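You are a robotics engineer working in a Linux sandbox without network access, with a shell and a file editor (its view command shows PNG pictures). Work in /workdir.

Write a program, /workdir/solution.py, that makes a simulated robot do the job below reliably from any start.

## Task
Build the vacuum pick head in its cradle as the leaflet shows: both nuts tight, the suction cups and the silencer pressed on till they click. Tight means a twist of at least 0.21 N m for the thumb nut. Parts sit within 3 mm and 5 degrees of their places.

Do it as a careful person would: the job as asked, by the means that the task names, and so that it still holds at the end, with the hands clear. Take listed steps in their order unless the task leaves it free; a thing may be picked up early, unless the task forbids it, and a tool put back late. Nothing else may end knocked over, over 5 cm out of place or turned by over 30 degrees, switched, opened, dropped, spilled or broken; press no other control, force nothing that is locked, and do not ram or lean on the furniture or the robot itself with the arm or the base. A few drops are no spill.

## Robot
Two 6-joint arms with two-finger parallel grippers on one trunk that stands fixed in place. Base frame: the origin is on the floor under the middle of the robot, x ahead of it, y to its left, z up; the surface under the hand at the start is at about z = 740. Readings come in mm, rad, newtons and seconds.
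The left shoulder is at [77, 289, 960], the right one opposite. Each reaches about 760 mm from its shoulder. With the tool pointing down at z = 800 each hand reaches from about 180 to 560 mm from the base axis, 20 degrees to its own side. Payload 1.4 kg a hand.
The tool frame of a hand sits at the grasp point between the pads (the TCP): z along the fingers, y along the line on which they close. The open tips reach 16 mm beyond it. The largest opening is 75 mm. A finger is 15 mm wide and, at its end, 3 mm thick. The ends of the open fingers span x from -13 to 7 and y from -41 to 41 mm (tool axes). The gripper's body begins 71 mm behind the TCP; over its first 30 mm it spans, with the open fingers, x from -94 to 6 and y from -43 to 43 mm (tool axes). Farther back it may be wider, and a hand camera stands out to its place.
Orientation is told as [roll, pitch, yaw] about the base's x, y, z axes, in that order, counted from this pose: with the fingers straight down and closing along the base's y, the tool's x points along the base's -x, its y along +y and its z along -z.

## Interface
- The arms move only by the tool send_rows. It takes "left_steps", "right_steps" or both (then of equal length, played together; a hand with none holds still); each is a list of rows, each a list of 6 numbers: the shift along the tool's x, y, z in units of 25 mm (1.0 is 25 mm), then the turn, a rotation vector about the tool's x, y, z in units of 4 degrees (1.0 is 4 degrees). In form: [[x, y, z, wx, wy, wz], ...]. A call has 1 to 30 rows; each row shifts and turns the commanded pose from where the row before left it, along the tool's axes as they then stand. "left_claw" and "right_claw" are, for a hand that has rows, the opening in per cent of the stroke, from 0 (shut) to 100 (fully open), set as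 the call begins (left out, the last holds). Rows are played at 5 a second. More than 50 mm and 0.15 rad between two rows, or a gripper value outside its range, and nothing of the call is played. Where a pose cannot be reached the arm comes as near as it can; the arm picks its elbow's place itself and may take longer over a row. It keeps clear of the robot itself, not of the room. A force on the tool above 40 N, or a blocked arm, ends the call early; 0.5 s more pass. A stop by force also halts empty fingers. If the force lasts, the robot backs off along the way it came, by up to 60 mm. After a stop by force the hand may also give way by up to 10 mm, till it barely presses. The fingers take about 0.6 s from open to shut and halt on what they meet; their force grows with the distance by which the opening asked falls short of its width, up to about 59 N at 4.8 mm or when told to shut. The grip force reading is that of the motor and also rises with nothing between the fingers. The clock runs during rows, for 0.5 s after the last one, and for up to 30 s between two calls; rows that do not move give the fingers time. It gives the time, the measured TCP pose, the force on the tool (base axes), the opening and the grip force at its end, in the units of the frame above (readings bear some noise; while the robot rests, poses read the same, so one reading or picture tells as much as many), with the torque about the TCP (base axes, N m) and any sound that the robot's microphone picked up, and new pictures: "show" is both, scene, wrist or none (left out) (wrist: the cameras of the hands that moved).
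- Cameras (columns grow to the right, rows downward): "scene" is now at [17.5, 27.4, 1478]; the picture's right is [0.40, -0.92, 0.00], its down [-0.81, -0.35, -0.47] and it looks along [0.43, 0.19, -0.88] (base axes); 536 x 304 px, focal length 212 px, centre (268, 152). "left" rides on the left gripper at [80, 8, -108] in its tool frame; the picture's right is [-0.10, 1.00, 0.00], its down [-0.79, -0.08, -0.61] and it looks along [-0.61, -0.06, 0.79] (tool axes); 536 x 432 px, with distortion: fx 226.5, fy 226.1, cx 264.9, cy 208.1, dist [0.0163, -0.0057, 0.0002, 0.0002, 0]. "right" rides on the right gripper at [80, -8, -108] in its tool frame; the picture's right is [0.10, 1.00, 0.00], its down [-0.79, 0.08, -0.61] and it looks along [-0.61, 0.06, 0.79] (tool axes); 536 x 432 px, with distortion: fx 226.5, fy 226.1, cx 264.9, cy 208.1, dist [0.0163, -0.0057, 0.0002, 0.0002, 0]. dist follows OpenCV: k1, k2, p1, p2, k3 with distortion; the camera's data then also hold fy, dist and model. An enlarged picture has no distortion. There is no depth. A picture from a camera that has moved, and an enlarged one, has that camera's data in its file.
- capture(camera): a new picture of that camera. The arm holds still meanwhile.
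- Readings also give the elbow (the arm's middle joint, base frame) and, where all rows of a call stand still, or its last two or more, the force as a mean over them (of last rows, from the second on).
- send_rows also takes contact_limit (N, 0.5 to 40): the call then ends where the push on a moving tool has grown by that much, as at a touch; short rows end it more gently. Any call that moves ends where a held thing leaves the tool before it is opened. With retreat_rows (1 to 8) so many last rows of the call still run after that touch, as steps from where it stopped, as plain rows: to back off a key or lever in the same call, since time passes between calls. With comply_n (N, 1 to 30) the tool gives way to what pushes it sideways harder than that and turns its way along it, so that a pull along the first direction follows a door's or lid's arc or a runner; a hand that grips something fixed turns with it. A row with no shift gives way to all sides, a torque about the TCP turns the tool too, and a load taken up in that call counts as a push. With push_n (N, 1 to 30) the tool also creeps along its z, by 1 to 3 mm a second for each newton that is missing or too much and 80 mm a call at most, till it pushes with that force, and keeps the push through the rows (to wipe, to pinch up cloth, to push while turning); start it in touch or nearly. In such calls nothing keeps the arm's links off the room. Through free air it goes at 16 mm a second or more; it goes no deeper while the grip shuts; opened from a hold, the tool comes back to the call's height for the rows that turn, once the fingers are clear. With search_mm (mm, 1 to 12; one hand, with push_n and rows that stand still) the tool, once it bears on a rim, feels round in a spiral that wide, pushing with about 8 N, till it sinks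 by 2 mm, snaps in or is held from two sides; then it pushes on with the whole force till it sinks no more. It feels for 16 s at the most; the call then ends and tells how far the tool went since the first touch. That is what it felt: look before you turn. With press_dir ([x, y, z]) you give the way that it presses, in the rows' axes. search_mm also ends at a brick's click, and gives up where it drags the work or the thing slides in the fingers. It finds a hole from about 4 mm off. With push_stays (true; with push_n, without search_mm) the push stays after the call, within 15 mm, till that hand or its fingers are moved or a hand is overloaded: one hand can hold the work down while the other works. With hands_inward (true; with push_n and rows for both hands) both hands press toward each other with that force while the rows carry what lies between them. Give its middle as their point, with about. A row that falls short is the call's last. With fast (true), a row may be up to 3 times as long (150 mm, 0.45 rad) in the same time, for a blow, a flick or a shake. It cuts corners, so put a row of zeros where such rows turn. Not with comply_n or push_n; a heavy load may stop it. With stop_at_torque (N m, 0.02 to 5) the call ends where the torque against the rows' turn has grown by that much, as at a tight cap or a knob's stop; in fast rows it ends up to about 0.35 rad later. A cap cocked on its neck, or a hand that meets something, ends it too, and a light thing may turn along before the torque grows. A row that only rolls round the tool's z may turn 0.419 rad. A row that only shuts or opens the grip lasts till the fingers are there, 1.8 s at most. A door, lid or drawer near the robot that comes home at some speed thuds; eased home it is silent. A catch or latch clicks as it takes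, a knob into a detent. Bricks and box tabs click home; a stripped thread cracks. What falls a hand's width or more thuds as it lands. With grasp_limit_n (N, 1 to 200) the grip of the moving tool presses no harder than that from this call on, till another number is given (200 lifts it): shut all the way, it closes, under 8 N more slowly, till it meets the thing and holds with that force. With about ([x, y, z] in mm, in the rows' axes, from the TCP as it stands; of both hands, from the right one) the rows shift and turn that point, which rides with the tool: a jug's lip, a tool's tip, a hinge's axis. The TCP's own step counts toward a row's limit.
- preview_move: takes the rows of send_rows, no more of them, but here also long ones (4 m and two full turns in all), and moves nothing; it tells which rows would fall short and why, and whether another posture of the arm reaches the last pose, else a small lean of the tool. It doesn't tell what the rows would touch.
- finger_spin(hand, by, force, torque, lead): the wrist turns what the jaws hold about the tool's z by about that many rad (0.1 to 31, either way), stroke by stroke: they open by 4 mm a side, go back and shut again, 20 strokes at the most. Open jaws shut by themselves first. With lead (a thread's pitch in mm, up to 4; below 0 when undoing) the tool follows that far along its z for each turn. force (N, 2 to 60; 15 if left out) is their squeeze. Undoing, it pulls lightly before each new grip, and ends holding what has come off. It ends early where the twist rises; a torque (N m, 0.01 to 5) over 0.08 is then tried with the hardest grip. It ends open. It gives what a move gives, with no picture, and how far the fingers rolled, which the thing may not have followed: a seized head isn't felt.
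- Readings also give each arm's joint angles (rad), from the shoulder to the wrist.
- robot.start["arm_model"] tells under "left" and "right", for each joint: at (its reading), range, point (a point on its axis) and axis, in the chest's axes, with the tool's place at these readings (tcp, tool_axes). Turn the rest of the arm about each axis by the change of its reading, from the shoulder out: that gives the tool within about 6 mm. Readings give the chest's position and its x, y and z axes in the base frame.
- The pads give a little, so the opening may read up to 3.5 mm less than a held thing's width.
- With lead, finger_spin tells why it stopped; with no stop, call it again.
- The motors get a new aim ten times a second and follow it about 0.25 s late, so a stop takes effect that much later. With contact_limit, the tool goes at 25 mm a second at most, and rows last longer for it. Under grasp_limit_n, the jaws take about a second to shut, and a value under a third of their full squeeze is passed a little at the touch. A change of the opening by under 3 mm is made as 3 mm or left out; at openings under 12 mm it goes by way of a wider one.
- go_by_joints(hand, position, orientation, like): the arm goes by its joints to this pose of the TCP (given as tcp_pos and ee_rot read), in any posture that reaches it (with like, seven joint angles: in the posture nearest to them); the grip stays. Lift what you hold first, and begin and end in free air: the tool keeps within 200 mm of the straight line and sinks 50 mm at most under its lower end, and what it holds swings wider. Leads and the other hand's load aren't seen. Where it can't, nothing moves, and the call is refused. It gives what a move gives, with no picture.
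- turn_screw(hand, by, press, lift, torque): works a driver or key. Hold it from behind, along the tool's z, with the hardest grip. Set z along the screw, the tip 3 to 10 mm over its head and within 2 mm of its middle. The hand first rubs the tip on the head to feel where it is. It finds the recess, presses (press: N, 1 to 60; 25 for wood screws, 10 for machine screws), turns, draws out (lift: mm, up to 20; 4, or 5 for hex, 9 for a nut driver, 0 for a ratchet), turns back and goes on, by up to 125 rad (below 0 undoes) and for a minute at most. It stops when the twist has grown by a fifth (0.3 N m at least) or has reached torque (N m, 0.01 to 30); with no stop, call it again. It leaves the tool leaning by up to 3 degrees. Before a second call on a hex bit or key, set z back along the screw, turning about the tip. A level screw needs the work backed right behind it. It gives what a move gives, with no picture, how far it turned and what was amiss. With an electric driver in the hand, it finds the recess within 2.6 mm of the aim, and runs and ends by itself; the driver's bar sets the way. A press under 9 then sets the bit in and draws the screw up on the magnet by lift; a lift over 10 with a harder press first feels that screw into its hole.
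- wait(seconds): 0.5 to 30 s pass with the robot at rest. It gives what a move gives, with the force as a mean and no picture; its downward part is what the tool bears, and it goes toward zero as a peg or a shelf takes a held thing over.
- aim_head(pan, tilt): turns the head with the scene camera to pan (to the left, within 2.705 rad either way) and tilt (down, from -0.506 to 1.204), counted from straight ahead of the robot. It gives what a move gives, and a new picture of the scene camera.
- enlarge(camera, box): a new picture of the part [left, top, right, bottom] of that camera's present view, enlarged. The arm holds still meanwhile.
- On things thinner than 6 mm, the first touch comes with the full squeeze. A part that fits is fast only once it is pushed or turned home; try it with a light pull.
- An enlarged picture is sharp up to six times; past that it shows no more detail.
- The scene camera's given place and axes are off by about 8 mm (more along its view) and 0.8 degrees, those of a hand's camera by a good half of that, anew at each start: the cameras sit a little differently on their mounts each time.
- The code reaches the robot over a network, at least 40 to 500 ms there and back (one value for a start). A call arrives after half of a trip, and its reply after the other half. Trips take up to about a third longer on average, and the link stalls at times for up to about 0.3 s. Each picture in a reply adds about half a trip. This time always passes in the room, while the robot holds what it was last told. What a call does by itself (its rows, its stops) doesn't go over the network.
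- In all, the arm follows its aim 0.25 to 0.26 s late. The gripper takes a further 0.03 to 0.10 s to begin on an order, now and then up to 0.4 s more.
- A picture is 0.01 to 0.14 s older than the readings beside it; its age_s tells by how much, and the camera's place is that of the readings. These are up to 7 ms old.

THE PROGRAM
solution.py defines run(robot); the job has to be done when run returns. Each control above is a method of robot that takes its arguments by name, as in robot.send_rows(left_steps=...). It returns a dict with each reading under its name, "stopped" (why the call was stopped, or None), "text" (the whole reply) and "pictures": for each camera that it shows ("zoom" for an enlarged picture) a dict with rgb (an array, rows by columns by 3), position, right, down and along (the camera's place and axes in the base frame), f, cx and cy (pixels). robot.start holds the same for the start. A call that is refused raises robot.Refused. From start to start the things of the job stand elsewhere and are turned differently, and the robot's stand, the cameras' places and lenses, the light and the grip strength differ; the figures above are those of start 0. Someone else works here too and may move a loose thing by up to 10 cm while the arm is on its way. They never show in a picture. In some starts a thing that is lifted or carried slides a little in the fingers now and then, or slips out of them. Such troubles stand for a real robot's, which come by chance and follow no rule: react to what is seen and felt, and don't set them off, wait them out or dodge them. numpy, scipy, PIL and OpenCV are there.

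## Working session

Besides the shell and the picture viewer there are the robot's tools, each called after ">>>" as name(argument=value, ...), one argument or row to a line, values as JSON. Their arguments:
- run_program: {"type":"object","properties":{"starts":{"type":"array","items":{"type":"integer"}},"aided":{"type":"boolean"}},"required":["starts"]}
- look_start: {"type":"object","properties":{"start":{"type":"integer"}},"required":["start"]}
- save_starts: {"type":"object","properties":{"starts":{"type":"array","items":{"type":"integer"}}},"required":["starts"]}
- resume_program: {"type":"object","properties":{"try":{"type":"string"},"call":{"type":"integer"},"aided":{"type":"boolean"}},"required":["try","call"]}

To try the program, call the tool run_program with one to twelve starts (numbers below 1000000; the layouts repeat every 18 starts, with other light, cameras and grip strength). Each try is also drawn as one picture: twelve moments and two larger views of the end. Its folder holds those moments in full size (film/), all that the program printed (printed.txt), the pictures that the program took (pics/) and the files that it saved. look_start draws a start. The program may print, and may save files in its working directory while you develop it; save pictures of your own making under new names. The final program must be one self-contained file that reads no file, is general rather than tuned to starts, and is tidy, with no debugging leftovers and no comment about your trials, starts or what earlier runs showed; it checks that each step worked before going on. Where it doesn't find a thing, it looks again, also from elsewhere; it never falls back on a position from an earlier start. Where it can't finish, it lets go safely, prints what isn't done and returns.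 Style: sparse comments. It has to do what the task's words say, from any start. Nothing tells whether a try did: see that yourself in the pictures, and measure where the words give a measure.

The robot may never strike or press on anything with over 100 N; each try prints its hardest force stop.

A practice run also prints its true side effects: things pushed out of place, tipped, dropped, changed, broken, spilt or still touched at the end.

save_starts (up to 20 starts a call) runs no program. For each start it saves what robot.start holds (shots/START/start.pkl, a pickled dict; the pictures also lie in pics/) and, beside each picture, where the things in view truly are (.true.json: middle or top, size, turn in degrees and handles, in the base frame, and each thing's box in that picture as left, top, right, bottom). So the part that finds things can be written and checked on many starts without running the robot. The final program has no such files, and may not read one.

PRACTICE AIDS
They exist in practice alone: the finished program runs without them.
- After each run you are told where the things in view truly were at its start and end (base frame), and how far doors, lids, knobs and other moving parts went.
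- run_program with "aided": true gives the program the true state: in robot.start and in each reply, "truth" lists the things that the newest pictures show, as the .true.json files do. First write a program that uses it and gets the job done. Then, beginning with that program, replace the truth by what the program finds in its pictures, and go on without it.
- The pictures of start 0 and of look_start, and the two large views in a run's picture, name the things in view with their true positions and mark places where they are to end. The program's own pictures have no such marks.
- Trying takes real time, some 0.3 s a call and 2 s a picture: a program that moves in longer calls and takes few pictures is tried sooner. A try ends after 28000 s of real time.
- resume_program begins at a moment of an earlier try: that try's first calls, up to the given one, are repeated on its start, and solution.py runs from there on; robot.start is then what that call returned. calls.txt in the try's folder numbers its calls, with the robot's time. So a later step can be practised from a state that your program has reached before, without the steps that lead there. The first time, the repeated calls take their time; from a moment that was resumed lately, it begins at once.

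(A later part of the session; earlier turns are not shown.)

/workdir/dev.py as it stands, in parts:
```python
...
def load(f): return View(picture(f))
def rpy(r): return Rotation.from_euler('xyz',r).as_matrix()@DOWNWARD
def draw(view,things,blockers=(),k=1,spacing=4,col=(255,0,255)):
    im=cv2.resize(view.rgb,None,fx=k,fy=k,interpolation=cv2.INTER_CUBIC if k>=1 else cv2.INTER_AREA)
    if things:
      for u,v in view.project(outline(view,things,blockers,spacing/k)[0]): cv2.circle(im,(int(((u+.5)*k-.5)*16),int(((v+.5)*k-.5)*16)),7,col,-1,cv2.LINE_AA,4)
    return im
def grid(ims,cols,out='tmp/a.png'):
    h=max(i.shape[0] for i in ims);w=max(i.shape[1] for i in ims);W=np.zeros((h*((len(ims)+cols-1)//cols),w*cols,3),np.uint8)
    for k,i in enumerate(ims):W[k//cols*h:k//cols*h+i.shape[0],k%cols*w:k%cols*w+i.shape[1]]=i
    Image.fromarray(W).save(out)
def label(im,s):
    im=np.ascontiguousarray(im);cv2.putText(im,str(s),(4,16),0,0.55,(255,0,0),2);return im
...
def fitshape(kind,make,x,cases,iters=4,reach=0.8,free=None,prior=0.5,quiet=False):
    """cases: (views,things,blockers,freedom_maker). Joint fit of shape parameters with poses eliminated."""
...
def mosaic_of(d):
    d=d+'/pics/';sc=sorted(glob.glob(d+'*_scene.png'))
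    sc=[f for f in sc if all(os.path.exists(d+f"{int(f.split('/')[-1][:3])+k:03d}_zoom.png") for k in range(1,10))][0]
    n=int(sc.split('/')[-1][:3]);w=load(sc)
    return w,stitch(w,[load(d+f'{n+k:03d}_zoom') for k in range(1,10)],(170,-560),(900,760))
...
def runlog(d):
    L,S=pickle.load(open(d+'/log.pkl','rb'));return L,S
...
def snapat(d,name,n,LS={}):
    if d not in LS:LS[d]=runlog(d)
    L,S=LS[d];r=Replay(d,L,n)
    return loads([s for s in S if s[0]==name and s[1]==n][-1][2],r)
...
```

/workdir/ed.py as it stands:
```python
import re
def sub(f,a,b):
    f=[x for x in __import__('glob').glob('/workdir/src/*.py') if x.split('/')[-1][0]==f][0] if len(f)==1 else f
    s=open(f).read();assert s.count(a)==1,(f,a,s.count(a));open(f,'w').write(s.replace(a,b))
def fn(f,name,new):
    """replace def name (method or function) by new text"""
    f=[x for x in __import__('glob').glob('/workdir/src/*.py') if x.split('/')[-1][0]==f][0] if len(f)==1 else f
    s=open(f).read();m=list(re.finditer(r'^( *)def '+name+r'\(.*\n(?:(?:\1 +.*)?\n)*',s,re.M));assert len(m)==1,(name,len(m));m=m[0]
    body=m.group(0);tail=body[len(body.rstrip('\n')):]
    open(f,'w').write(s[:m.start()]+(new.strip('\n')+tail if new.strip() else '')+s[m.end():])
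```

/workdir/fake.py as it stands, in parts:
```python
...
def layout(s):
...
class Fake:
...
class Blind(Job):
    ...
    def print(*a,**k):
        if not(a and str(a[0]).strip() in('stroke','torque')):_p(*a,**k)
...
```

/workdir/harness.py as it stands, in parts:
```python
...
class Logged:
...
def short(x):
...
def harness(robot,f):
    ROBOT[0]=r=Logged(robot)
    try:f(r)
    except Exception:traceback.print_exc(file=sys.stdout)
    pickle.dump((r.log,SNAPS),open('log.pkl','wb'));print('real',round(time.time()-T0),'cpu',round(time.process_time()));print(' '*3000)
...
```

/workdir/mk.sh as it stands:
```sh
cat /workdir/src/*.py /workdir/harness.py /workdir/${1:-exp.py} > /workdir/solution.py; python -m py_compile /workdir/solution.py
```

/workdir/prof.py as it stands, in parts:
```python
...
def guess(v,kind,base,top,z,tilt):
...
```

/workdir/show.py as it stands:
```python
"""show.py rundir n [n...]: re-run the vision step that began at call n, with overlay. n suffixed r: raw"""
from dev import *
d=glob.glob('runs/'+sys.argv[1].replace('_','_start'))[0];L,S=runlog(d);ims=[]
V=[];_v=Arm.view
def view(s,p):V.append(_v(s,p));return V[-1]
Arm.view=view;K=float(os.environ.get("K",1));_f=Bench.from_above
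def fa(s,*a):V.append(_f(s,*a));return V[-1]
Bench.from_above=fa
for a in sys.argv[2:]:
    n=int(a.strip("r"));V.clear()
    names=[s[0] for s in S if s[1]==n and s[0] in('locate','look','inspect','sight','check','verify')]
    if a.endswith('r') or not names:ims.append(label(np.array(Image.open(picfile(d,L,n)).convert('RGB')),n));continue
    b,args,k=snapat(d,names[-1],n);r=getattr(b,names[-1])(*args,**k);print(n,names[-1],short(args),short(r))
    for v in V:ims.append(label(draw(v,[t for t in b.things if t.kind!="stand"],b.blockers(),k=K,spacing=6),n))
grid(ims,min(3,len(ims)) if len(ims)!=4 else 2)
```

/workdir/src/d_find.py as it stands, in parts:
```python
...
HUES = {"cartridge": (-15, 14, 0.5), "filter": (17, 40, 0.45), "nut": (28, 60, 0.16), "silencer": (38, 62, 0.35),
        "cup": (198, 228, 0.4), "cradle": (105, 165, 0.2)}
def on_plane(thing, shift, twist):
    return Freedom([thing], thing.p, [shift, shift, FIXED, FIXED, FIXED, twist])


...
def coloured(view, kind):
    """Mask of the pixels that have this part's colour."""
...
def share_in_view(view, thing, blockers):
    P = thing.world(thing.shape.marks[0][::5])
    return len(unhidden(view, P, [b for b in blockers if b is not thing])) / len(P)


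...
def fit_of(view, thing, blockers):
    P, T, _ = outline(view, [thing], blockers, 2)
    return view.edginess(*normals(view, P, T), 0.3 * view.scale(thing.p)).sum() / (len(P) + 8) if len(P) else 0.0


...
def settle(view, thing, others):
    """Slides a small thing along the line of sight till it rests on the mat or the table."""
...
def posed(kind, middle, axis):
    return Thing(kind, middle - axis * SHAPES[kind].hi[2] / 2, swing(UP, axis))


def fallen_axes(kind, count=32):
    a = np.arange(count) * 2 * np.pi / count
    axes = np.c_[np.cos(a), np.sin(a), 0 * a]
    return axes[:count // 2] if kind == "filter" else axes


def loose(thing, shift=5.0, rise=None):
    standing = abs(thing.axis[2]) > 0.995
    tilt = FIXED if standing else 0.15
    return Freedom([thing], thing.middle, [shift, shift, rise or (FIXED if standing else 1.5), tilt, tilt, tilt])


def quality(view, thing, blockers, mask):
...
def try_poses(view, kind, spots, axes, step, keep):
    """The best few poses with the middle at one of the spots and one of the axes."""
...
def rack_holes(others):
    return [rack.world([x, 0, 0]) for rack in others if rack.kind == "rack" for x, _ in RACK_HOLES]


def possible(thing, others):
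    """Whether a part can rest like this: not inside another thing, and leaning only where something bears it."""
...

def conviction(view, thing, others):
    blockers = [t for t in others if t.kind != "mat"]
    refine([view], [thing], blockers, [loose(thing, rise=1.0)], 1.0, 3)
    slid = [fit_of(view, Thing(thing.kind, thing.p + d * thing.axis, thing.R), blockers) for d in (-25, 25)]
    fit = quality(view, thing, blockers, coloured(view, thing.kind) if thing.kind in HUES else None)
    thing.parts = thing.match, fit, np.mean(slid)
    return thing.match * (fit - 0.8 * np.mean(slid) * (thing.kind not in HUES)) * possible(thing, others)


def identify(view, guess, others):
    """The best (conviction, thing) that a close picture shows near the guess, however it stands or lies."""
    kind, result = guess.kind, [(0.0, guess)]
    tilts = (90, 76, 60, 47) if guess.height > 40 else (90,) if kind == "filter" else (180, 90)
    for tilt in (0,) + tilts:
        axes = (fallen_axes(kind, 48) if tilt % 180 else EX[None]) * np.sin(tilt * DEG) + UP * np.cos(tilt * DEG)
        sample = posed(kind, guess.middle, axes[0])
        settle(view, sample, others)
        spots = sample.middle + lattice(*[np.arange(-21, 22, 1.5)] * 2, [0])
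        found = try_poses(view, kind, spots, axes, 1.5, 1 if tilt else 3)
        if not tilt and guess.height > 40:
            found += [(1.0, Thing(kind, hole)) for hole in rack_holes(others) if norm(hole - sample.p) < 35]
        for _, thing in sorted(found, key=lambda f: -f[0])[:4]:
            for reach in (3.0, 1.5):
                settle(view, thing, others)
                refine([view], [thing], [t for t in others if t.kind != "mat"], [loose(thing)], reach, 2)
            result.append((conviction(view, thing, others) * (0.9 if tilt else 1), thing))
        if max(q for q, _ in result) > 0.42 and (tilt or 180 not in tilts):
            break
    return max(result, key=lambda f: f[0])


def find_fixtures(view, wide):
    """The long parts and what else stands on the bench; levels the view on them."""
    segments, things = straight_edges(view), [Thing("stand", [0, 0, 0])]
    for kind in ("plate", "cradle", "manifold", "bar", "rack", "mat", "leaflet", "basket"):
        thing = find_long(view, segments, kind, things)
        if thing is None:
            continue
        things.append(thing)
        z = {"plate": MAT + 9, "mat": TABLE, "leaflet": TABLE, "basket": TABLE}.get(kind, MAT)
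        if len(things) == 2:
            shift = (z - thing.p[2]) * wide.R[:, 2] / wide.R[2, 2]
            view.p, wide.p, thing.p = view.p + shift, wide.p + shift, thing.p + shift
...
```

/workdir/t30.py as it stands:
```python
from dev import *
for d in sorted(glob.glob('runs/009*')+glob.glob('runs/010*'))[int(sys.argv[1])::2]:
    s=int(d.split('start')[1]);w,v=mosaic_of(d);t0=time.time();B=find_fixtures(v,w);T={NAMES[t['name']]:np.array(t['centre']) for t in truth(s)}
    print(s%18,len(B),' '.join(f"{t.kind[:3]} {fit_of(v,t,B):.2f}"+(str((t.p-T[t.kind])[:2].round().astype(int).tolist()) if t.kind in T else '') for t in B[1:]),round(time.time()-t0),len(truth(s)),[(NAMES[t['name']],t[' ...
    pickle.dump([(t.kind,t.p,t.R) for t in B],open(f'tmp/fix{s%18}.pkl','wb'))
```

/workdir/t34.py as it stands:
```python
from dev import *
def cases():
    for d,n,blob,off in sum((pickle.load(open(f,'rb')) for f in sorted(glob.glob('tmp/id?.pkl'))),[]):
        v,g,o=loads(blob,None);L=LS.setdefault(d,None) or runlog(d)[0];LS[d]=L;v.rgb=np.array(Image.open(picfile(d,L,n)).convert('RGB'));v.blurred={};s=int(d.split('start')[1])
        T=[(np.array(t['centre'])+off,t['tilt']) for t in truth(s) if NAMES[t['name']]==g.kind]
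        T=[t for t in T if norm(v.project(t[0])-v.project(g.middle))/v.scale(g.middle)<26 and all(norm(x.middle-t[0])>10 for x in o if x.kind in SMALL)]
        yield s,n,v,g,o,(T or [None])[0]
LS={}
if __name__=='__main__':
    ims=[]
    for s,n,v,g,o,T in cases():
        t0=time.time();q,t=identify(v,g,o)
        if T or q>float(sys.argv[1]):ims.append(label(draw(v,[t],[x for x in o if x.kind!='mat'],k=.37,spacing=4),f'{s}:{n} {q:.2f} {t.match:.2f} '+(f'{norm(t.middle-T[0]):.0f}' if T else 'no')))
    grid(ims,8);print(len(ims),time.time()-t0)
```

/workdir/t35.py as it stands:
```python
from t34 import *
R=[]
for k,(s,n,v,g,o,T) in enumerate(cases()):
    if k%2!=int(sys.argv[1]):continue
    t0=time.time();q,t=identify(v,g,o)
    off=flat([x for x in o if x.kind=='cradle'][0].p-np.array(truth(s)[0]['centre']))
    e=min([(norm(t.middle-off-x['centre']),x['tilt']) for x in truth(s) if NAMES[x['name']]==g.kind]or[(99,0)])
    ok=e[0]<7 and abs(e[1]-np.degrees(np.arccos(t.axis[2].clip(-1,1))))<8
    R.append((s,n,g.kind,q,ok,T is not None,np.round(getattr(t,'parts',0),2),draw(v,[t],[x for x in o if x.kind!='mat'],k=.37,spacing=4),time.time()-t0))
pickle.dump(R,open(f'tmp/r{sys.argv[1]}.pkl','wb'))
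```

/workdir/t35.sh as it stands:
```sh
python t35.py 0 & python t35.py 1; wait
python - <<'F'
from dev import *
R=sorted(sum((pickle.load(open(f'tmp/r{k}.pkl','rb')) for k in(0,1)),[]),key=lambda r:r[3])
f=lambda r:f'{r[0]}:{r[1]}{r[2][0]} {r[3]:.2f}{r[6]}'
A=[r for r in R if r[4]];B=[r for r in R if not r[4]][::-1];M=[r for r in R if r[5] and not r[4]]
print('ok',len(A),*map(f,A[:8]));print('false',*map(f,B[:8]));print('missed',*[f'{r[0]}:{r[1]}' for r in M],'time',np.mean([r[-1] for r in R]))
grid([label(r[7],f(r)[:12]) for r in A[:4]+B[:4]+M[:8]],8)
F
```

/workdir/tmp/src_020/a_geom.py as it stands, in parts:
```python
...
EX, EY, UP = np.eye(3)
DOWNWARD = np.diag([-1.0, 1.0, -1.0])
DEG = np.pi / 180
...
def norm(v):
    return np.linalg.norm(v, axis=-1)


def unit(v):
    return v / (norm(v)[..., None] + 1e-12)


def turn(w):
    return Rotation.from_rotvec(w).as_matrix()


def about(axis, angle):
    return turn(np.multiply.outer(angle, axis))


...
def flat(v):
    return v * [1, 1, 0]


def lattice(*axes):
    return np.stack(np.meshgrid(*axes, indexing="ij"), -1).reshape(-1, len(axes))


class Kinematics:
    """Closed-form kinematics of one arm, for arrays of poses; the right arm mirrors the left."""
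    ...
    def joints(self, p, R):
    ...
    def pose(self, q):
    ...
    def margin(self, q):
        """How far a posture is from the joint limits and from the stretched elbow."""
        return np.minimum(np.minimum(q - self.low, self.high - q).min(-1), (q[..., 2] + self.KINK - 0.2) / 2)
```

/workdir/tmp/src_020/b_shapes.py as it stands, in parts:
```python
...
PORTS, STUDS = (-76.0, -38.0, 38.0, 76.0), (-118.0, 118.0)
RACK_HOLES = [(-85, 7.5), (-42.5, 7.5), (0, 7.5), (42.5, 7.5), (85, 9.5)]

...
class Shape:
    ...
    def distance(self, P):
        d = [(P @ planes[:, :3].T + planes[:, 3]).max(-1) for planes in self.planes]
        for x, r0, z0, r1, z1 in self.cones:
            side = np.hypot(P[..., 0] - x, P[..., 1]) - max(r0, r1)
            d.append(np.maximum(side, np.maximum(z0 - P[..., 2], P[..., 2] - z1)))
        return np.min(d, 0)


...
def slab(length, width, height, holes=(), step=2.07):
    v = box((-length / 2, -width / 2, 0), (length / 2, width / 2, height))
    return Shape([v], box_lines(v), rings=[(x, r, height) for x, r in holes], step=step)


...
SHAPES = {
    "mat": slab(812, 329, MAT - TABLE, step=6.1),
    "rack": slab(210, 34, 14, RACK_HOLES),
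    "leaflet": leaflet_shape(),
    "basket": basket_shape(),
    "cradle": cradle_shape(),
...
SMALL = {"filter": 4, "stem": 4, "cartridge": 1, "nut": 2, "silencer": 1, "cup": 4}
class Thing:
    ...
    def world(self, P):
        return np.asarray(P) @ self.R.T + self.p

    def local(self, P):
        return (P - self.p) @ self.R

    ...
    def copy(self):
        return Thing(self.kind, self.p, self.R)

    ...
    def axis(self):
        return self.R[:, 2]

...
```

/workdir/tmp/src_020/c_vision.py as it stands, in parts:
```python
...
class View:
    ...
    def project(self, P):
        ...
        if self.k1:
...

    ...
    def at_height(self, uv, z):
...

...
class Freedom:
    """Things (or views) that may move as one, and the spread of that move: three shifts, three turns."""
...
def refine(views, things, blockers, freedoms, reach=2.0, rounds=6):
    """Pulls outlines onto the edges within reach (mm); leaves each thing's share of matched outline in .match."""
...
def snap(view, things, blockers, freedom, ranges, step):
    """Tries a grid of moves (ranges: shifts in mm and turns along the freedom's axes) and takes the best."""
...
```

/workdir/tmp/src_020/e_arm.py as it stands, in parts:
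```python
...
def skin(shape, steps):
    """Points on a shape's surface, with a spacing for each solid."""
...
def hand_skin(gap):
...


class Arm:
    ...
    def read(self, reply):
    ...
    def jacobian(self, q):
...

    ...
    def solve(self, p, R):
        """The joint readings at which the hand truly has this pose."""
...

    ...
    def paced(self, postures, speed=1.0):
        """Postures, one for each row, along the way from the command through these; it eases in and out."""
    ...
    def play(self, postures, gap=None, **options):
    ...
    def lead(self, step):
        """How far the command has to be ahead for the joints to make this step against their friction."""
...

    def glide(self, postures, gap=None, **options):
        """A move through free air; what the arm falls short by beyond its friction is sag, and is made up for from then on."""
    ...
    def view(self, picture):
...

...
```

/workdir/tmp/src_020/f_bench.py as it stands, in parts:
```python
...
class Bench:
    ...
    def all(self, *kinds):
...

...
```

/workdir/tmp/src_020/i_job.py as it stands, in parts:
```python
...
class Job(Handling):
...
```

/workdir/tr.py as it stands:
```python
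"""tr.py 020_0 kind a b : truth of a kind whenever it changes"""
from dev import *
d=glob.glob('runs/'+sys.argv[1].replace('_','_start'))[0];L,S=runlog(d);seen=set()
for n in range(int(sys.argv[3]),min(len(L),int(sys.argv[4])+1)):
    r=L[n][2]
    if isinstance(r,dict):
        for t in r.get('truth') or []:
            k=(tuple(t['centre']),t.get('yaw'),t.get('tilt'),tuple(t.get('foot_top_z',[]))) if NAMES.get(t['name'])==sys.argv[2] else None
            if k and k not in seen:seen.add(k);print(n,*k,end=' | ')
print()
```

```bash
cd /workdir && export OMP_NUM_THREADS=1 && python - <<'E'
from t34 import *
ims=[]
for s,n,v,g,o,T in cases():
    if f'{s}:{n}' in('13:27','10:18','15:44','5:35','7:21','4:22'):ims.append(label(draw(v,[t for t in o if t.kind!='stand'],k=.7,spacing=4),f'{s}:{n}'))
for s in(13,10):
    w,v=mosaic_of(f'runs/020_start{s}');B=find_fixtures(v,w);r=[t for t in B if t.kind=='rack'][0];u=v.project(r.p).astype(int)*2
    ims.append(draw(v,[r],k=2)[u[1]-150:u[1]+150,u[0]-50:u[0]+325])
grid(ims,4)
E
```

```text
(no output)
```

View /workdir/tmp/a.png

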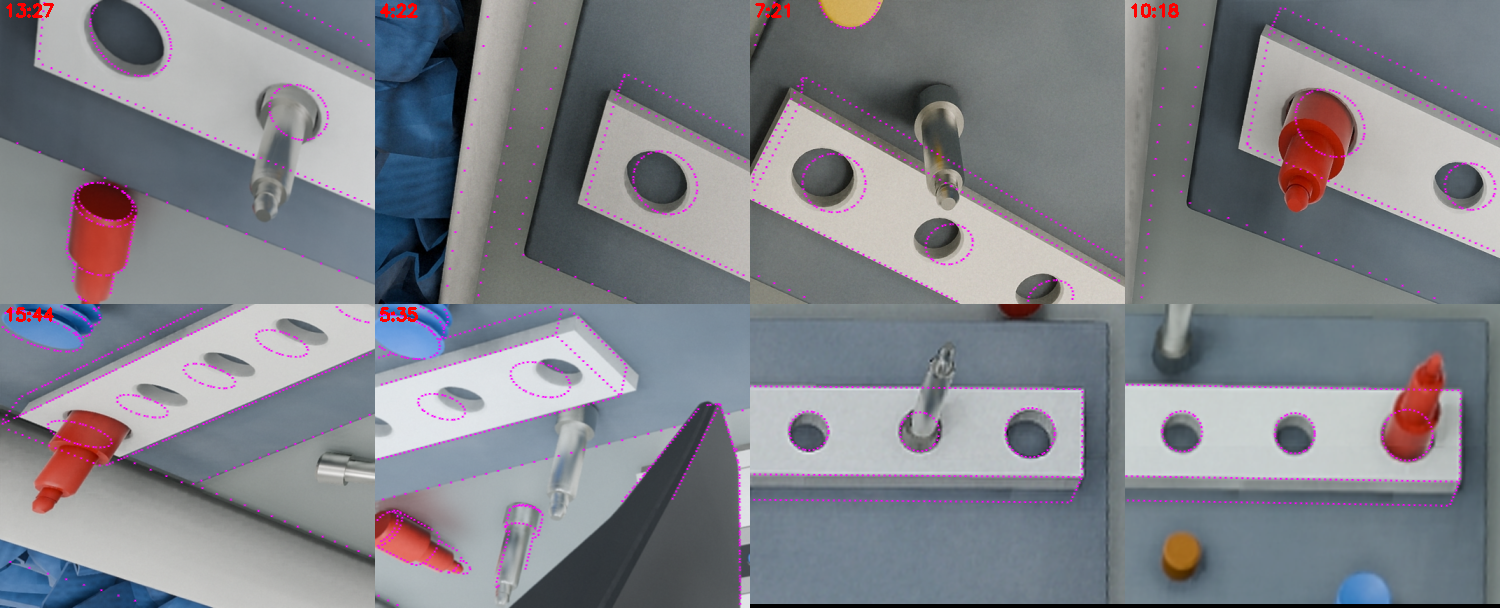

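```bash
cd /workdir && export OMP_NUM_THREADS=1 && python - <<'E'
from dev import *
import dev
cs=[]
for s in(13,10,4,5,7,15):
    d=f'runs/020_start{s}';L,S=runlog(d);n=[x[1] for x in S if x[0]=='scan'][0];b=snapat(d,'scan',n)[0];w,v=mosaic_of(d)
    v.p=b.head.p;v.R=b.head.R@w.R.T@v.R
    r=b.all('rack')[0];r.p=v.at_height(v.project(r.p+14*UP),753)-7*UP
    cs.append(([v],[r],[],lambda r=r:[on_plane(r,5,.02)]))
mk=lambda x:slab(x[0],x[1],x[2],[(-2*x[3],x[4]),(-x[3],x[4]),(0,x[4]),(x[3],x[4]),(x[6],x[5])])
x=fitshape('rack',mk,[212,34.3,7,43,7.6,9.6,86],cs,reach=1.5)
for (v,),(r,),_,_ in cs[:2]:print(r.world([[43,0,0],[86,0,0]]))
E
```

```text
rack [212.56, 34.36, 6.57, 43.03, 7.51, 9.72, 85.86] sd [0.08 0.04 0.05 0.04 0.03 0.06 0.09] match [0.87 0.92]
[[ 550.63  -179.219  746.   ]
 [ 550.314 -222.217  746.   ]]
[[ 533.31  -130.882  746.   ]
 [ 533.036 -173.881  746.   ]]
```

```bash
cd /workdir && export OMP_NUM_THREADS=1 && python - <<'E'
from ed import *
sub('b','RACK_HOLES = [(-85, 7.5), (-42.5, 7.5), (0, 7.5), (42.5, 7.5), (85, 9.5)]','RACK_HOLES = [(-86, 7.5), (-43, 7.5), (0, 7.5), (43, 7.5), (86, 9.7)]')
sub('b','slab(210, 34, 14,','slab(212.5, 34.4, 6.5,')
fn('d','identify','''
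def identify(view, guess, others):
    """The best (conviction, thing) that a close picture shows near the guess, however it stands or lies."""
    kind, blockers = guess.kind, [t for t in others if t.kind != "mat"]
    result = [(0.0, guess)]

    def judge(thing):
        for reach in (2.5, 1.5):
            settle(view, thing, others)
            refine([view], [thing], blockers, [loose(thing)], reach, 2)
        result.append((conviction(view, thing, others) * (1 if thing.upright else 0.9), thing))
        result.sort(key=lambda f: -f[0])

    tilts = (0, 90, 74, 60, 47) if guess.height > 40 else (0, 90) if kind == "filter" else (180, 0, 90)
    for tilt in tilts:
        axes = (fallen_axes(kind, 40) if tilt % 180 else EX[None]) * np.sin(tilt * DEG) + UP * np.cos(tilt * DEG)
        sample = posed(kind, guess.middle, axes[0])
        settle(view, sample, others)
        found = try_poses(view, kind, sample.middle + lattice(*[np.arange(-21, 22, 1.5)] * 2, [0]), axes, 1.5, 1 if tilt else 3)
        if not tilt and guess.height > 40:
            found += [(1.0, Thing(kind, hole)) for hole in rack_holes(others) if norm(hole - sample.p) < 50]
        for _, thing in sorted(found, key=lambda f: -f[0])[:4]:
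            judge(thing)
        if result[0][0] > 0.42 and tilt < 180:
            return result[0]
    for _, thing in result[:3]:
        thing = thing.copy()
        tilt = 0.2 * (abs(thing.axis[2]) < 0.97)
        free = Freedom([thing], thing.middle, np.ones(6), view.R if tilt else np.eye(3))
        snap(view, [thing], blockers, free, [5, 5, 0, tilt, tilt, tilt / 2], 1.2)
        judge(thing)
    return result[0]
''')
sub('t34.py',"        T=[(np","        for r in o:\n            if r.kind=='rack' and '020' in d:r.p=r.p+flat(r.p-[17,27,0])*7.5/718\n        T=[(np")
E
sh t35.sh
```

```text
ok 55 7:45s 0.15[0.73 0.35 0.14] 13:40s 0.15[0.58 0.31 0.06] 7:41s 0.16[0.74 0.33 0.11] 7:40s 0.17[0.74 0.34 0.11] 7:46s 0.19[0.74 0.36 0.1 ] 15:37s 0.21[0.86 0.34 0.09] 7:47s 0.21[0.79 0.38 0.11] 15:21s 0.23[0.88 0.36 0.09]
false 15:51s 0.46[0.72 0.63 0.25] 5:22s 0.24[0.82 0.39 0.07] 5:36s 0.22[1.   0.26 0.03] 10:70s 0.21[0.73 0.35 0.05] 4:21s 0.20[0.74 0.36 0.07] 10:64s 0.17[0.55 0.42 0.08] 10:65s 0.16[0.57 0.37 0.08] 15:34s 0.15[0.53 0.4  0.11]
missed 10:44 7:20 7:42 time 3.3525843301157314
```

```bash
cd /workdir && export OMP_NUM_THREADS=1 && for s in 7 13 15 5 10 4; do grep locate runs/020_start$s/printed.txt | awk '{printf "%s:%s ", $1, $4}'; echo; done; python - <<'E'
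from t34 import *
ims=[]
for s,n,v,g,o,T in cases():
    if f'{s}:{n}' in('13:40','7:45','5:36'):q,t=identify(v,g,o);print(short(t),T);ims.append(label(draw(v,[t for t in o if t.kind!='stand']+[t],k=.9,spacing=4),f'{s}:{n}'))
grid(ims,3)
E
```

```text
15-15:v0.84 17-17:v0.83 36-36:v0.80 38-38:v0.82 52-52:v0.84 62-62:v0.80 67-67:v0.79 
15-15:v0.79 17-17:v0.82 37-37:v0.85 39-39:v0.85 46-46:v0.74 53-53:v0.84 58-58:v0.86 
15-15:v0.75 17-17:v0.79 41-41:v0.82 43-43:v0.81 50-50:v0.73 57-57:v0.81 62-62:v0.80 
15-15:v0.83 17-17:v0.82 32-32:v0.74 34-34:v0.80 45-45:v0.81 61-61:v0.76 66-66:v0.81 
15-15:v0.81 17-17:v0.85 34-34:v0.83 36-36:v0.85 53-53:v0.85 68-68:v0.81 75-75:v0.90 
15-15:v0.65 17-17:v0.83 19-19:v0.79 
stem[590.2,8.7,745.6] None
stem[524.6,227.4,742.8]/50.1 (array([541.846, 232.25 , 761.   ]), 48)
stem[635.3,273.1,753.3]/90.0 None
```

View /workdir/tmp/a.png

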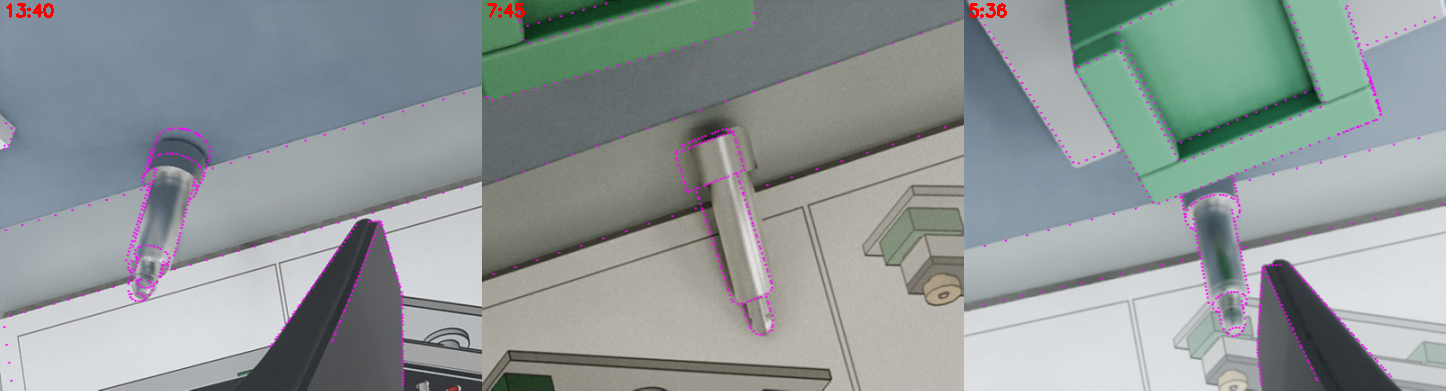

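```bash
cd /workdir && export OMP_NUM_THREADS=1 && python - <<'E'
from ed import *
fn('d','conviction','''
def conviction(view, thing, others):
    """How surely a close picture shows this very part; 0.2 and more is sure."""
    blockers = [t for t in others if t.kind != "mat"]
    twins = [t for t in others if t.kind in SMALL and norm(np.cross(t.middle - thing.middle, unit(view.p - thing.middle))) < 9]
    if twins or not possible(thing, others) or share_in_view(view, thing, blockers) < 0.35:
        return 0.0
    refine([view], [thing], blockers, [loose(thing, rise=1.0)], 1.0, 3)
    if thing.kind in HUES:
        return thing.match ** 2 * quality(view, thing, blockers, coloured(view, thing.kind))
    slid = [fit_of(view, Thing(thing.kind, thing.p + d * thing.axis, thing.R), blockers) for d in (-25, 25)]
    return thing.match ** 2 * (quality(view, thing, blockers, None) - 0.8 * np.mean(slid) + 0.1)
''')
sub('d','''        judge(thing)
    return result[0]
''','''        judge(thing)
    best = result[0][1]
    side = unit(np.cross(best.axis, view.p - best.middle))
    for shift, slant in lattice([-2.5, 2.5], [-0.06, 0.06] if abs(best.axis[2]) < 0.97 else [0]):
        judge(posed(kind, best.middle + shift * side, unit(best.axis + slant * side)))
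    return result[0]
''')
sub('t35.py',"np.round(getattr(t,'parts',0),2)","f'[{t.match:.2f}]'")
E
sh t35.sh
```

```text
ok 54 15:37s 0.24[0.86] 5:42s 0.27[0.83] 15:24s 0.27[0.88] 15:21s 0.27[0.88] 7:46s 0.27[0.91] 5:37s 0.28[0.87] 15:36s 0.28[0.88] 5:35s 0.28[0.86]
false 15:51s 0.33[0.72] 7:45s 0.19[0.81] 10:64s 0.17[0.70] 7:56s 0.17[0.78] 5:54s 0.14[0.67] 7:55s 0.14[0.70] 7:26s 0.13[0.64] 7:43s 0.13[0.68]
missed 10:44 7:20 7:45 time 3.842592275048804
```

```bash
cd /workdir && export OMP_NUM_THREADS=1 && python - <<'E'
from fake import *
for s in range(18):
    B=layout(s);m={k:n-len([t for t in B if t.kind==k]) for k,n in SMALL.items()};print(s,{k:v for k,v in m.items() if v} or '',[short(t) for t in B if t.kind in SMALL and t.p[0]<215] or '',end=' ; ')
E
python tr.py 020_15 nut 1 100; K=0.9 python show.py 020_15 50 57 62
```

```text
0   ; 1   ; 2   ; 3   ; 4   ; 5   ; 6 {'stem': 1}  ; 7   ; 8   ; 9   ; 10   ; 11   ; 12   ; 13   ; 14 {'nut': 2} ['filter[209.2,-187.9,746.0]'] ; 15 {'nut': 1} ['cup[198.6,-150.6,746.0]', 'silencer[189.2,-80.9,746.0]'] ; 16  ['filter[185.5,-164.1,746.0]', 'nut[202.8,-105.8,746.0]', 'nut[189.9,10.7,746.0]'] ; 17  ['cartridge[196.1,-96.8,746.0]'] ; 41 (240.0, -204.0, 754.0) 131.0 0 (746.0, 763.0) | 
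50 locate (R) v0.71
57 locate (L) v0.83
62 locate (L) v0.80
```

View /workdir/tmp/a.png

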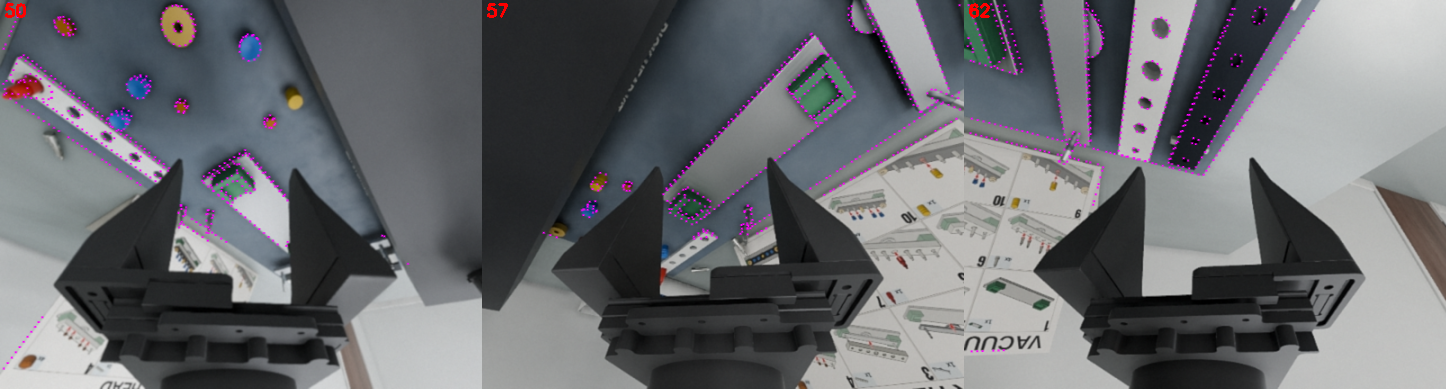

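```bash
cd /workdir && export OMP_NUM_THREADS=1 && (python t30.py 0 > tmp/o0 & python t30.py 1 > tmp/o1; wait); sort -n tmp/o0 tmp/o1 | grep -o "^[0-9]* [0-9]\|rac ....." | tr '\n' ' '; cat > t37.py <<'E'
from fake import *
def setup(n):
    f=Fake(n);ROBOT[0]=r=Logged(f);f.job=b=Blind(r);b.things=layout(n);b.built=b.all('cradle');return b
if __name__=='__main__':
  b=setup(5);a=b.right;print(a.kin.low,a.kin.high)
  for th in(0,20,30,40,45,48,52,56,60):
    R=about(EY,-th*DEG)@DOWNWARD;r=np.arange(400,800.);tip=a.kin.base*[1,1,0]+r[:,None]*EX+746*UP;q=a.kin.joints(tip-13*R[:,2],np.tile(R,(len(r),1,1)))
    S=(hand_skin(30)-13*UP)@R.T;cam=(skin(SHAPES['camera'],(9,12))-13*UP)@R.T
    print(th,r[a.kin.margin(q)>.04].max(),r[a.kin.margin(q)>-.09].max(),S[:,2].min().round(1),cam[cam[:,2].argmin()].round())
  for n,k in((5,'cartridge'),(13,'cartridge'),(10,'filter'),(7,'cartridge')):
    b=setup(n);t=[t for t in b.all(k) if not t.upright][0];print(n,t.p,t.axis,norm(flat(t.p-b.right.kin.base)),[(x.kind,x.shape.distance(x.local(t.middle)).round()) for x in b.things if x is not t and x.shape.distance(x.local(t.middle))<70],b.all('mat')[0].local(t.middle))
E
python t37.py
```

```text
0 9 rac 0.80  1 9 rac 0.71  2 9 rac 0.79  3 9 rac 0.80  4 9 rac 0.82  5 9 rac 0.76  6 9 rac 0.79  7 9 rac 0.77  8 9 rac 0.79  9 9 rac 0.72  10 9 rac 0.77  11 9 rac 0.74  12 9 rac 0.79  13 9 rac 0.75  14 9 rac 0.77  15 9 rac 0.79  16 9 rac 0.82  17 9 rac 0.75  [-2.583 -1.536  0.035 -1.536  0.035 -2.059] [3.019 2.059 3.054 1.536 3.107 2.059]
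0 485.0 490.0 -3.0 [-96. -26. 106.]
20 574.0 580.0 -4.9 [-126.  -26.   67.]
30 619.0 624.0 -5.6 [-136.  -26.   44.]
40 660.0 665.0 -6.2 [-142.  -26.   19.]
45 679.0 684.0 -6.4 [-143.  -26.    7.]
48 689.0 694.0 -6.5 [-143.  -26.   -0.]
52 703.0 708.0 -10.8 [-175.  -26.  -11.]
56 715.0 720.0 -22.9 [-173.  -26.  -23.]
60 726.0 731.0 -35.0 [-171.  -26.  -35.]
5 [ 677.433 -151.401  749.   ] [0.999 0.04  0.   ] 635.0627472965912 [('rack', np.float64(68.0)), ('mat', np.float64(37.0)), ('stem', np.float64(49.0))] [343.399 201.733   9.   ]
13 [ 634.299 -226.173  749.   ] [1.    0.002 0.   ] 579.0248562691628 [('rack', np.float64(65.0)), ('mat', np.float64(33.0)), ('basket', np.float64(51.0))] [367.23  197.557   9.   ]
10 [ 395.139 -224.895  747.   ] [0.077 0.997 0.   ] 343.451356292876 [('mat', np.float64(5.0)), ('basket', np.float64(26.0)), ('cup', np.float64(66.0)), ('cup', np.float64(59.0))] [410.784  -7.562   7.   ]
7 [ 526.992 -136.484  749.   ] [1.    0.011 0.   ] 494.7923032998275 [('rack', np.float64(57.0)), ('mat', np.float64(24.0)), ('basket', np.float64(20.0))] [396.326 188.44    9.   ]
```

```bash
cd /workdir && cat > exp2.py <<'E'
def job(robot):
    b=Job(robot);a=b.left;rng=np.random.default_rng(1);E={v:[] for v in 'ABCDEFG'};LAG=a.LAG
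    for P in([500,250,930],[380,150,930]):
        P=np.array(P,float);R=about(UP,.7)@DOWNWARD;a.glide(a.paced([a.kin.joints(P,R)]))
        for k in range(7):
            for v in E:
                p=P+rng.normal(0,1.3,3);goal=a.kin.joints(p,R);J=a.jacobian(goal[None])[0]*np.array([1,1,1/4,25,25,25])[:,None];e=[]
                if v in'DEG':c=a.q
                else:c=a.aim
                for n in range(3):
                    step=np.linalg.solve(J.T@J+25**2*np.eye(6),J.T@J@(goal-a.q));s=a.lead(step);lead=a.aim-a.q
                    if v=='A':a.glide([a.q+step+np.where(lead*step>s*step,lead,.8*s)])
                    if v=='F':a.glide([a.q+step+np.where(lead*step>.5*s*step,lead,.4*s)]*2)
                    if v=='B':c=c+step;a.play([c])
                    if v=='C':c=c+step;a.play([c-step*.6,c-step*.2,c])
                    if v=='D':c=c+step*(.7 if n else 1);a.play([c+2*LAG,c-1.4*LAG,c+.6*LAG,c])
                    if v=='E':c=c+step*(.7 if n else 1);a.play([c+s,c])
                    if v=='G':c=c+step*(.7 if n else 1);u=a.kin.joints(p+5*UP,R)-goal;a.play([c+u,c+u*.6,c+u*.2,c])
                    e.append(a.pose()[0]-p)
                a.read(robot.wait(seconds=.5));e.append(a.pose()[0]-p);e.append(e[-1]-e[-2]);E[v].append(e)
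    for v in E:print(v,np.sqrt((np.array(E[v])[:,:,:2]**2).sum(2).mean(0)),np.sqrt((np.array(E[v])[:,2]**2).mean(0)))
def run(robot):
    harness(robot,job)
E
sh mk.sh exp2.py
```

```text
(no output)
```

>>> run_program(
  starts=[0,2],
  aided=true,
)

```text
start 0: the program ran to its end; ended at 498 s after 394 calls; force stops 0; side effects: none; picture: runs/021_start0/film.png
truly, at the start (base frame, mm): build cradle middle [401.0, 290.0, 764.0], turned -176.0 degrees; carrier bar middle [400.0, 405.0, 782.0], turned 0.0 degrees; vacuum manifold middle [400.0, 480.0, 758.0], turned 0.0 degrees; clamp plate middle [400.0, 555.0, 759.0], turned 0.0 degrees; bronze filter middle [297.0, -184.0, 751.0], turned -43.0 degrees; cup stem middle [534.0, 110.0, 770.0], turned -61.0 degrees; bronze filter middle [450.0, -27.0, 751.0], turned 81.0 degrees; cup stem middle [544.0, 144.0, 770.0], turned -159.0 degrees; bronze filter middle [284.0, -142.0, 751.0], turned -58.0 degrees; cup stem middle [478.0, 63.0, 770.0], turned 165.0 degrees; bronze filter middle [313.0, -65.0, 751.0], turned -93.0 degrees; cup stem middle [422.0, 83.0, 770.0], turned 42.0 degrees; venturi cartridge middle [546.0, -142.0, 769.0], turned -9.0 degrees; suction cup middle [332.0, 37.0, 758.0], turned 96.0 degrees; suction cup middle [326.0, -129.0, 758.0], turned -148.0 degrees; suction cup middle [400.0, -36.0, 758.0], turned -79.0 degrees
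truly, at the end (base frame, mm): build cradle middle [401.0, 290.0, 764.0], turned -176.0 degrees; carrier bar middle [400.0, 405.0, 782.0], turned 0.0 degrees; vacuum manifold middle [400.0, 480.0, 758.0], turned 0.0 degrees; clamp plate middle [400.0, 555.0, 759.0], turned 0.0 degrees; bronze filter middle [297.0, -184.0, 751.0], turned -43.0 degrees; cup stem middle [534.0, 110.0, 770.0], turned -61.0 degrees; bronze filter middle [450.0, -27.0, 751.0], turned 81.0 degrees; cup stem middle [544.0, 144.0, 770.0], turned -159.0 degrees; bronze filter middle [284.0, -142.0, 751.0], turned -58.0 degrees; cup stem middle [478.0, 63.0, 770.0], turned 165.0 degrees; bronze filter middle [313.0, -65.0, 751.0], turned -93.0 degrees; cup stem middle [422.0, 83.0, 770.0], turned 42.0 degrees; venturi cartridge middle [546.0, -142.0, 769.0], turned -9.0 degrees; suction cup middle [332.0, 37.0, 758.0], turned 96.0 degrees; suction cup middle [326.0, -129.0, 758.0], turned -148.0 degrees; suction cup middle [400.0, -36.0, 758.0], turned -79.0 degrees

start 2: the program ran to its end; ended at 450 s after 394 calls; force stops 0; side effects: none; picture: runs/021_start2/film.png
truly, at the start (base frame, mm): build cradle middle [420.0, 250.0, 764.0], turned -90.0 degrees; carrier bar middle [400.0, 455.0, 782.0], turned 0.0 degrees; vacuum manifold middle [400.0, 530.0, 758.0], turned 0.0 degrees; clamp plate middle [400.0, 605.0, 759.0], turned 0.0 degrees; bronze filter middle [306.0, -20.0, 751.0], turned 164.0 degrees; cup stem middle [505.0, 292.0, 770.0], turned -135.0 degrees; bronze filter middle [334.0, -82.0, 751.0], turned 85.0 degrees; cup stem middle [494.0, 200.0, 770.0], turned -90.0 degrees; bronze filter middle [400.0, -72.0, 751.0], turned 57.0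 degrees; cup stem middle [482.0, -50.0, 770.0], turned 7.0 degrees; bronze filter middle [295.0, 67.0, 751.0], turned -105.0 degrees; cup stem middle [337.0, 127.0, 770.0], turned 53.0 degrees; venturi cartridge middle [575.0, -83.0, 763.0], turned -127.0 degrees; suction cup middle [467.0, 22.0, 758.0], turned -1.0 degrees; suction cup middle [385.0, -111.0, 758.0], turned 135.0 degrees; suction cup middle [282.0, -147.0, 758.0], turned 115.0 degrees
truly, at the end (base frame, mm): build cradle middle [420.0, 250.0, 764.0], turned -90.0 degrees; carrier bar middle [400.0, 455.0, 782.0], turned 0.0 degrees; vacuum manifold middle [400.0, 530.0, 758.0], turned 0.0 degrees; clamp plate middle [400.0, 605.0, 759.0], turned 0.0 degrees; bronze filter middle [306.0, -20.0, 751.0], turned 164.0 degrees; cup stem middle [505.0, 292.0, 770.0], turned -135.0 degrees; bronze filter middle [334.0, -82.0, 751.0], turned 85.0 degrees; cup stem middle [494.0, 200.0, 770.0], turned -90.0 degrees; bronze filter middle [400.0, -72.0, 751.0], turned 57.0 degrees; cup stem middle [482.0, -50.0, 770.0], turned 7.0 degrees; bronze filter middle [295.0, 67.0, 751.0], turned -105.0 degrees; cup stem middle [337.0, 127.0, 770.0], turned 53.0 degrees; venturi cartridge middle [575.0, -83.0, 763.0], turned -127.0 degrees; suction cup middle [467.0, 22.0, 758.0], turned -1.0 degrees; suction cup middle [385.0, -111.0, 758.0], turned 135.0 degrees; suction cup middle [282.0, -147.0, 758.0], turned 115.0 degrees
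```

```bash
cd /workdir; grep -hv "^ *$" runs/021*/printed.txt
```

```text
A [1.58 1.49 1.32 1.36 0.45] [1.2  0.57 1.25]
B [1.93 1.48 1.55 1.55 0.25] [1.54 0.22 1.49]
C [1.87 1.01 1.38 1.34 0.27] [1.32 0.38 1.7 ]
D [1.46 1.28 1.3  1.28 0.25] [1.18 0.55 1.01]
E [1.52 1.07 1.04 0.92 0.36] [0.98 0.34 1.52]
F [1.94 1.12 1.24 1.26 0.1 ] [1.09 0.59 1.14]
G [1.37 1.52 1.33 1.37 0.24] [1.3  0.31 1.82]
real 481 cpu 2
A [3.09 1.29 1.29 1.26 0.24] [1.2  0.47 1.79]
B [1.57 0.94 0.78 0.78 0.13] [0.69 0.35 1.11]
C [1.63 1.04 0.63 0.6  0.12] [0.52 0.36 1.76]
D [1.3  1.11 0.8  0.85 0.3 ] [0.73 0.31 0.8 ]
E [1.32 0.82 0.5  0.41 0.23] [0.37 0.34 1.39]
F [1.72 0.71 0.64 0.63 0.06] [0.5  0.39 0.93]
G [1.72 0.87 0.87 0.82 0.2 ] [0.73 0.47 1.48]
real 450 cpu 2
```

```bash
cd /workdir && export OMP_NUM_THREADS=1 && cat > t38.py <<'E'
from dev import *
np.set_printoptions(precision=1)
ims=[]
for s in(0,2):
    L,_=runlog(f'runs/021_start{s}');st=pickle.load(open(f'shots/{s}/start.pkl','rb'));kin=Kinematics('left',st['arm_model']['left']['range']);p,R=np.array(st['left_tcp_pos']),rpy(st['left_ee_rot']);D=[]
    for nm,k,r in L[1:]:
        for x in np.array(k.get('left_steps',[])):p,R=p+R@x[:3]*25,R@turn(x[3:]*4*DEG)
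        D.append((len(k.get('left_steps',[])),kin.joints(p,R),kin.joints(np.array(r['left_tcp_pos']),rpy(r['left_ee_rot'])),np.array(r['left_joint angles'])[kin.JOINTS]))
    D=D[1:196];n=np.array([d[0] for d in D]);c,q,qa=(np.array([d[k] for d in D])*1e3 for k in(1,2,3));print('ik-angles sd',(q-qa).std(0),'lead mean',(c-qa).mean(0),'sd',(c-qa).std(0))
    for j in range(5):
        im=np.full((260,260,3),255,np.uint8);im[130]=im[:,130]=160;im[80]=im[180]=im[:,80]=im[:,180]=225
        for i in range(1,len(D)):
            if n[i] in(0,1,3):cv2.circle(im,(int(130+5*(c[i,j]-qa[i-1,j]-(c-qa)[:,j].mean())),int(130-5*(qa[i,j]-qa[i-1,j]+np.random.uniform(-.3,.3)))),2,{0:(0,160,0),1:(0,0,0),3:(255,0,0)}[n[i]],-1)
        ims.append(label(im,f'{s} J{j+1}'))
grid(ims,5)
E
python t38.py
```

```text
ik-angles sd [0.7 1.4 2.6 1.7 0.8 0.8] lead mean [ 0.9  1.9 -8.3 26.7 -0.6  0.6] sd [2.3 7.6 8.5 7.2 1.9 3.2]
ik-angles sd [0.7 1.6 3.  2.1 0.9 0.8] lead mean [ 0.2 -4.4  0.  -0.7 -0.6  0.3] sd [ 2.7  8.1 12.8  8.7  1.9  3.7]
```

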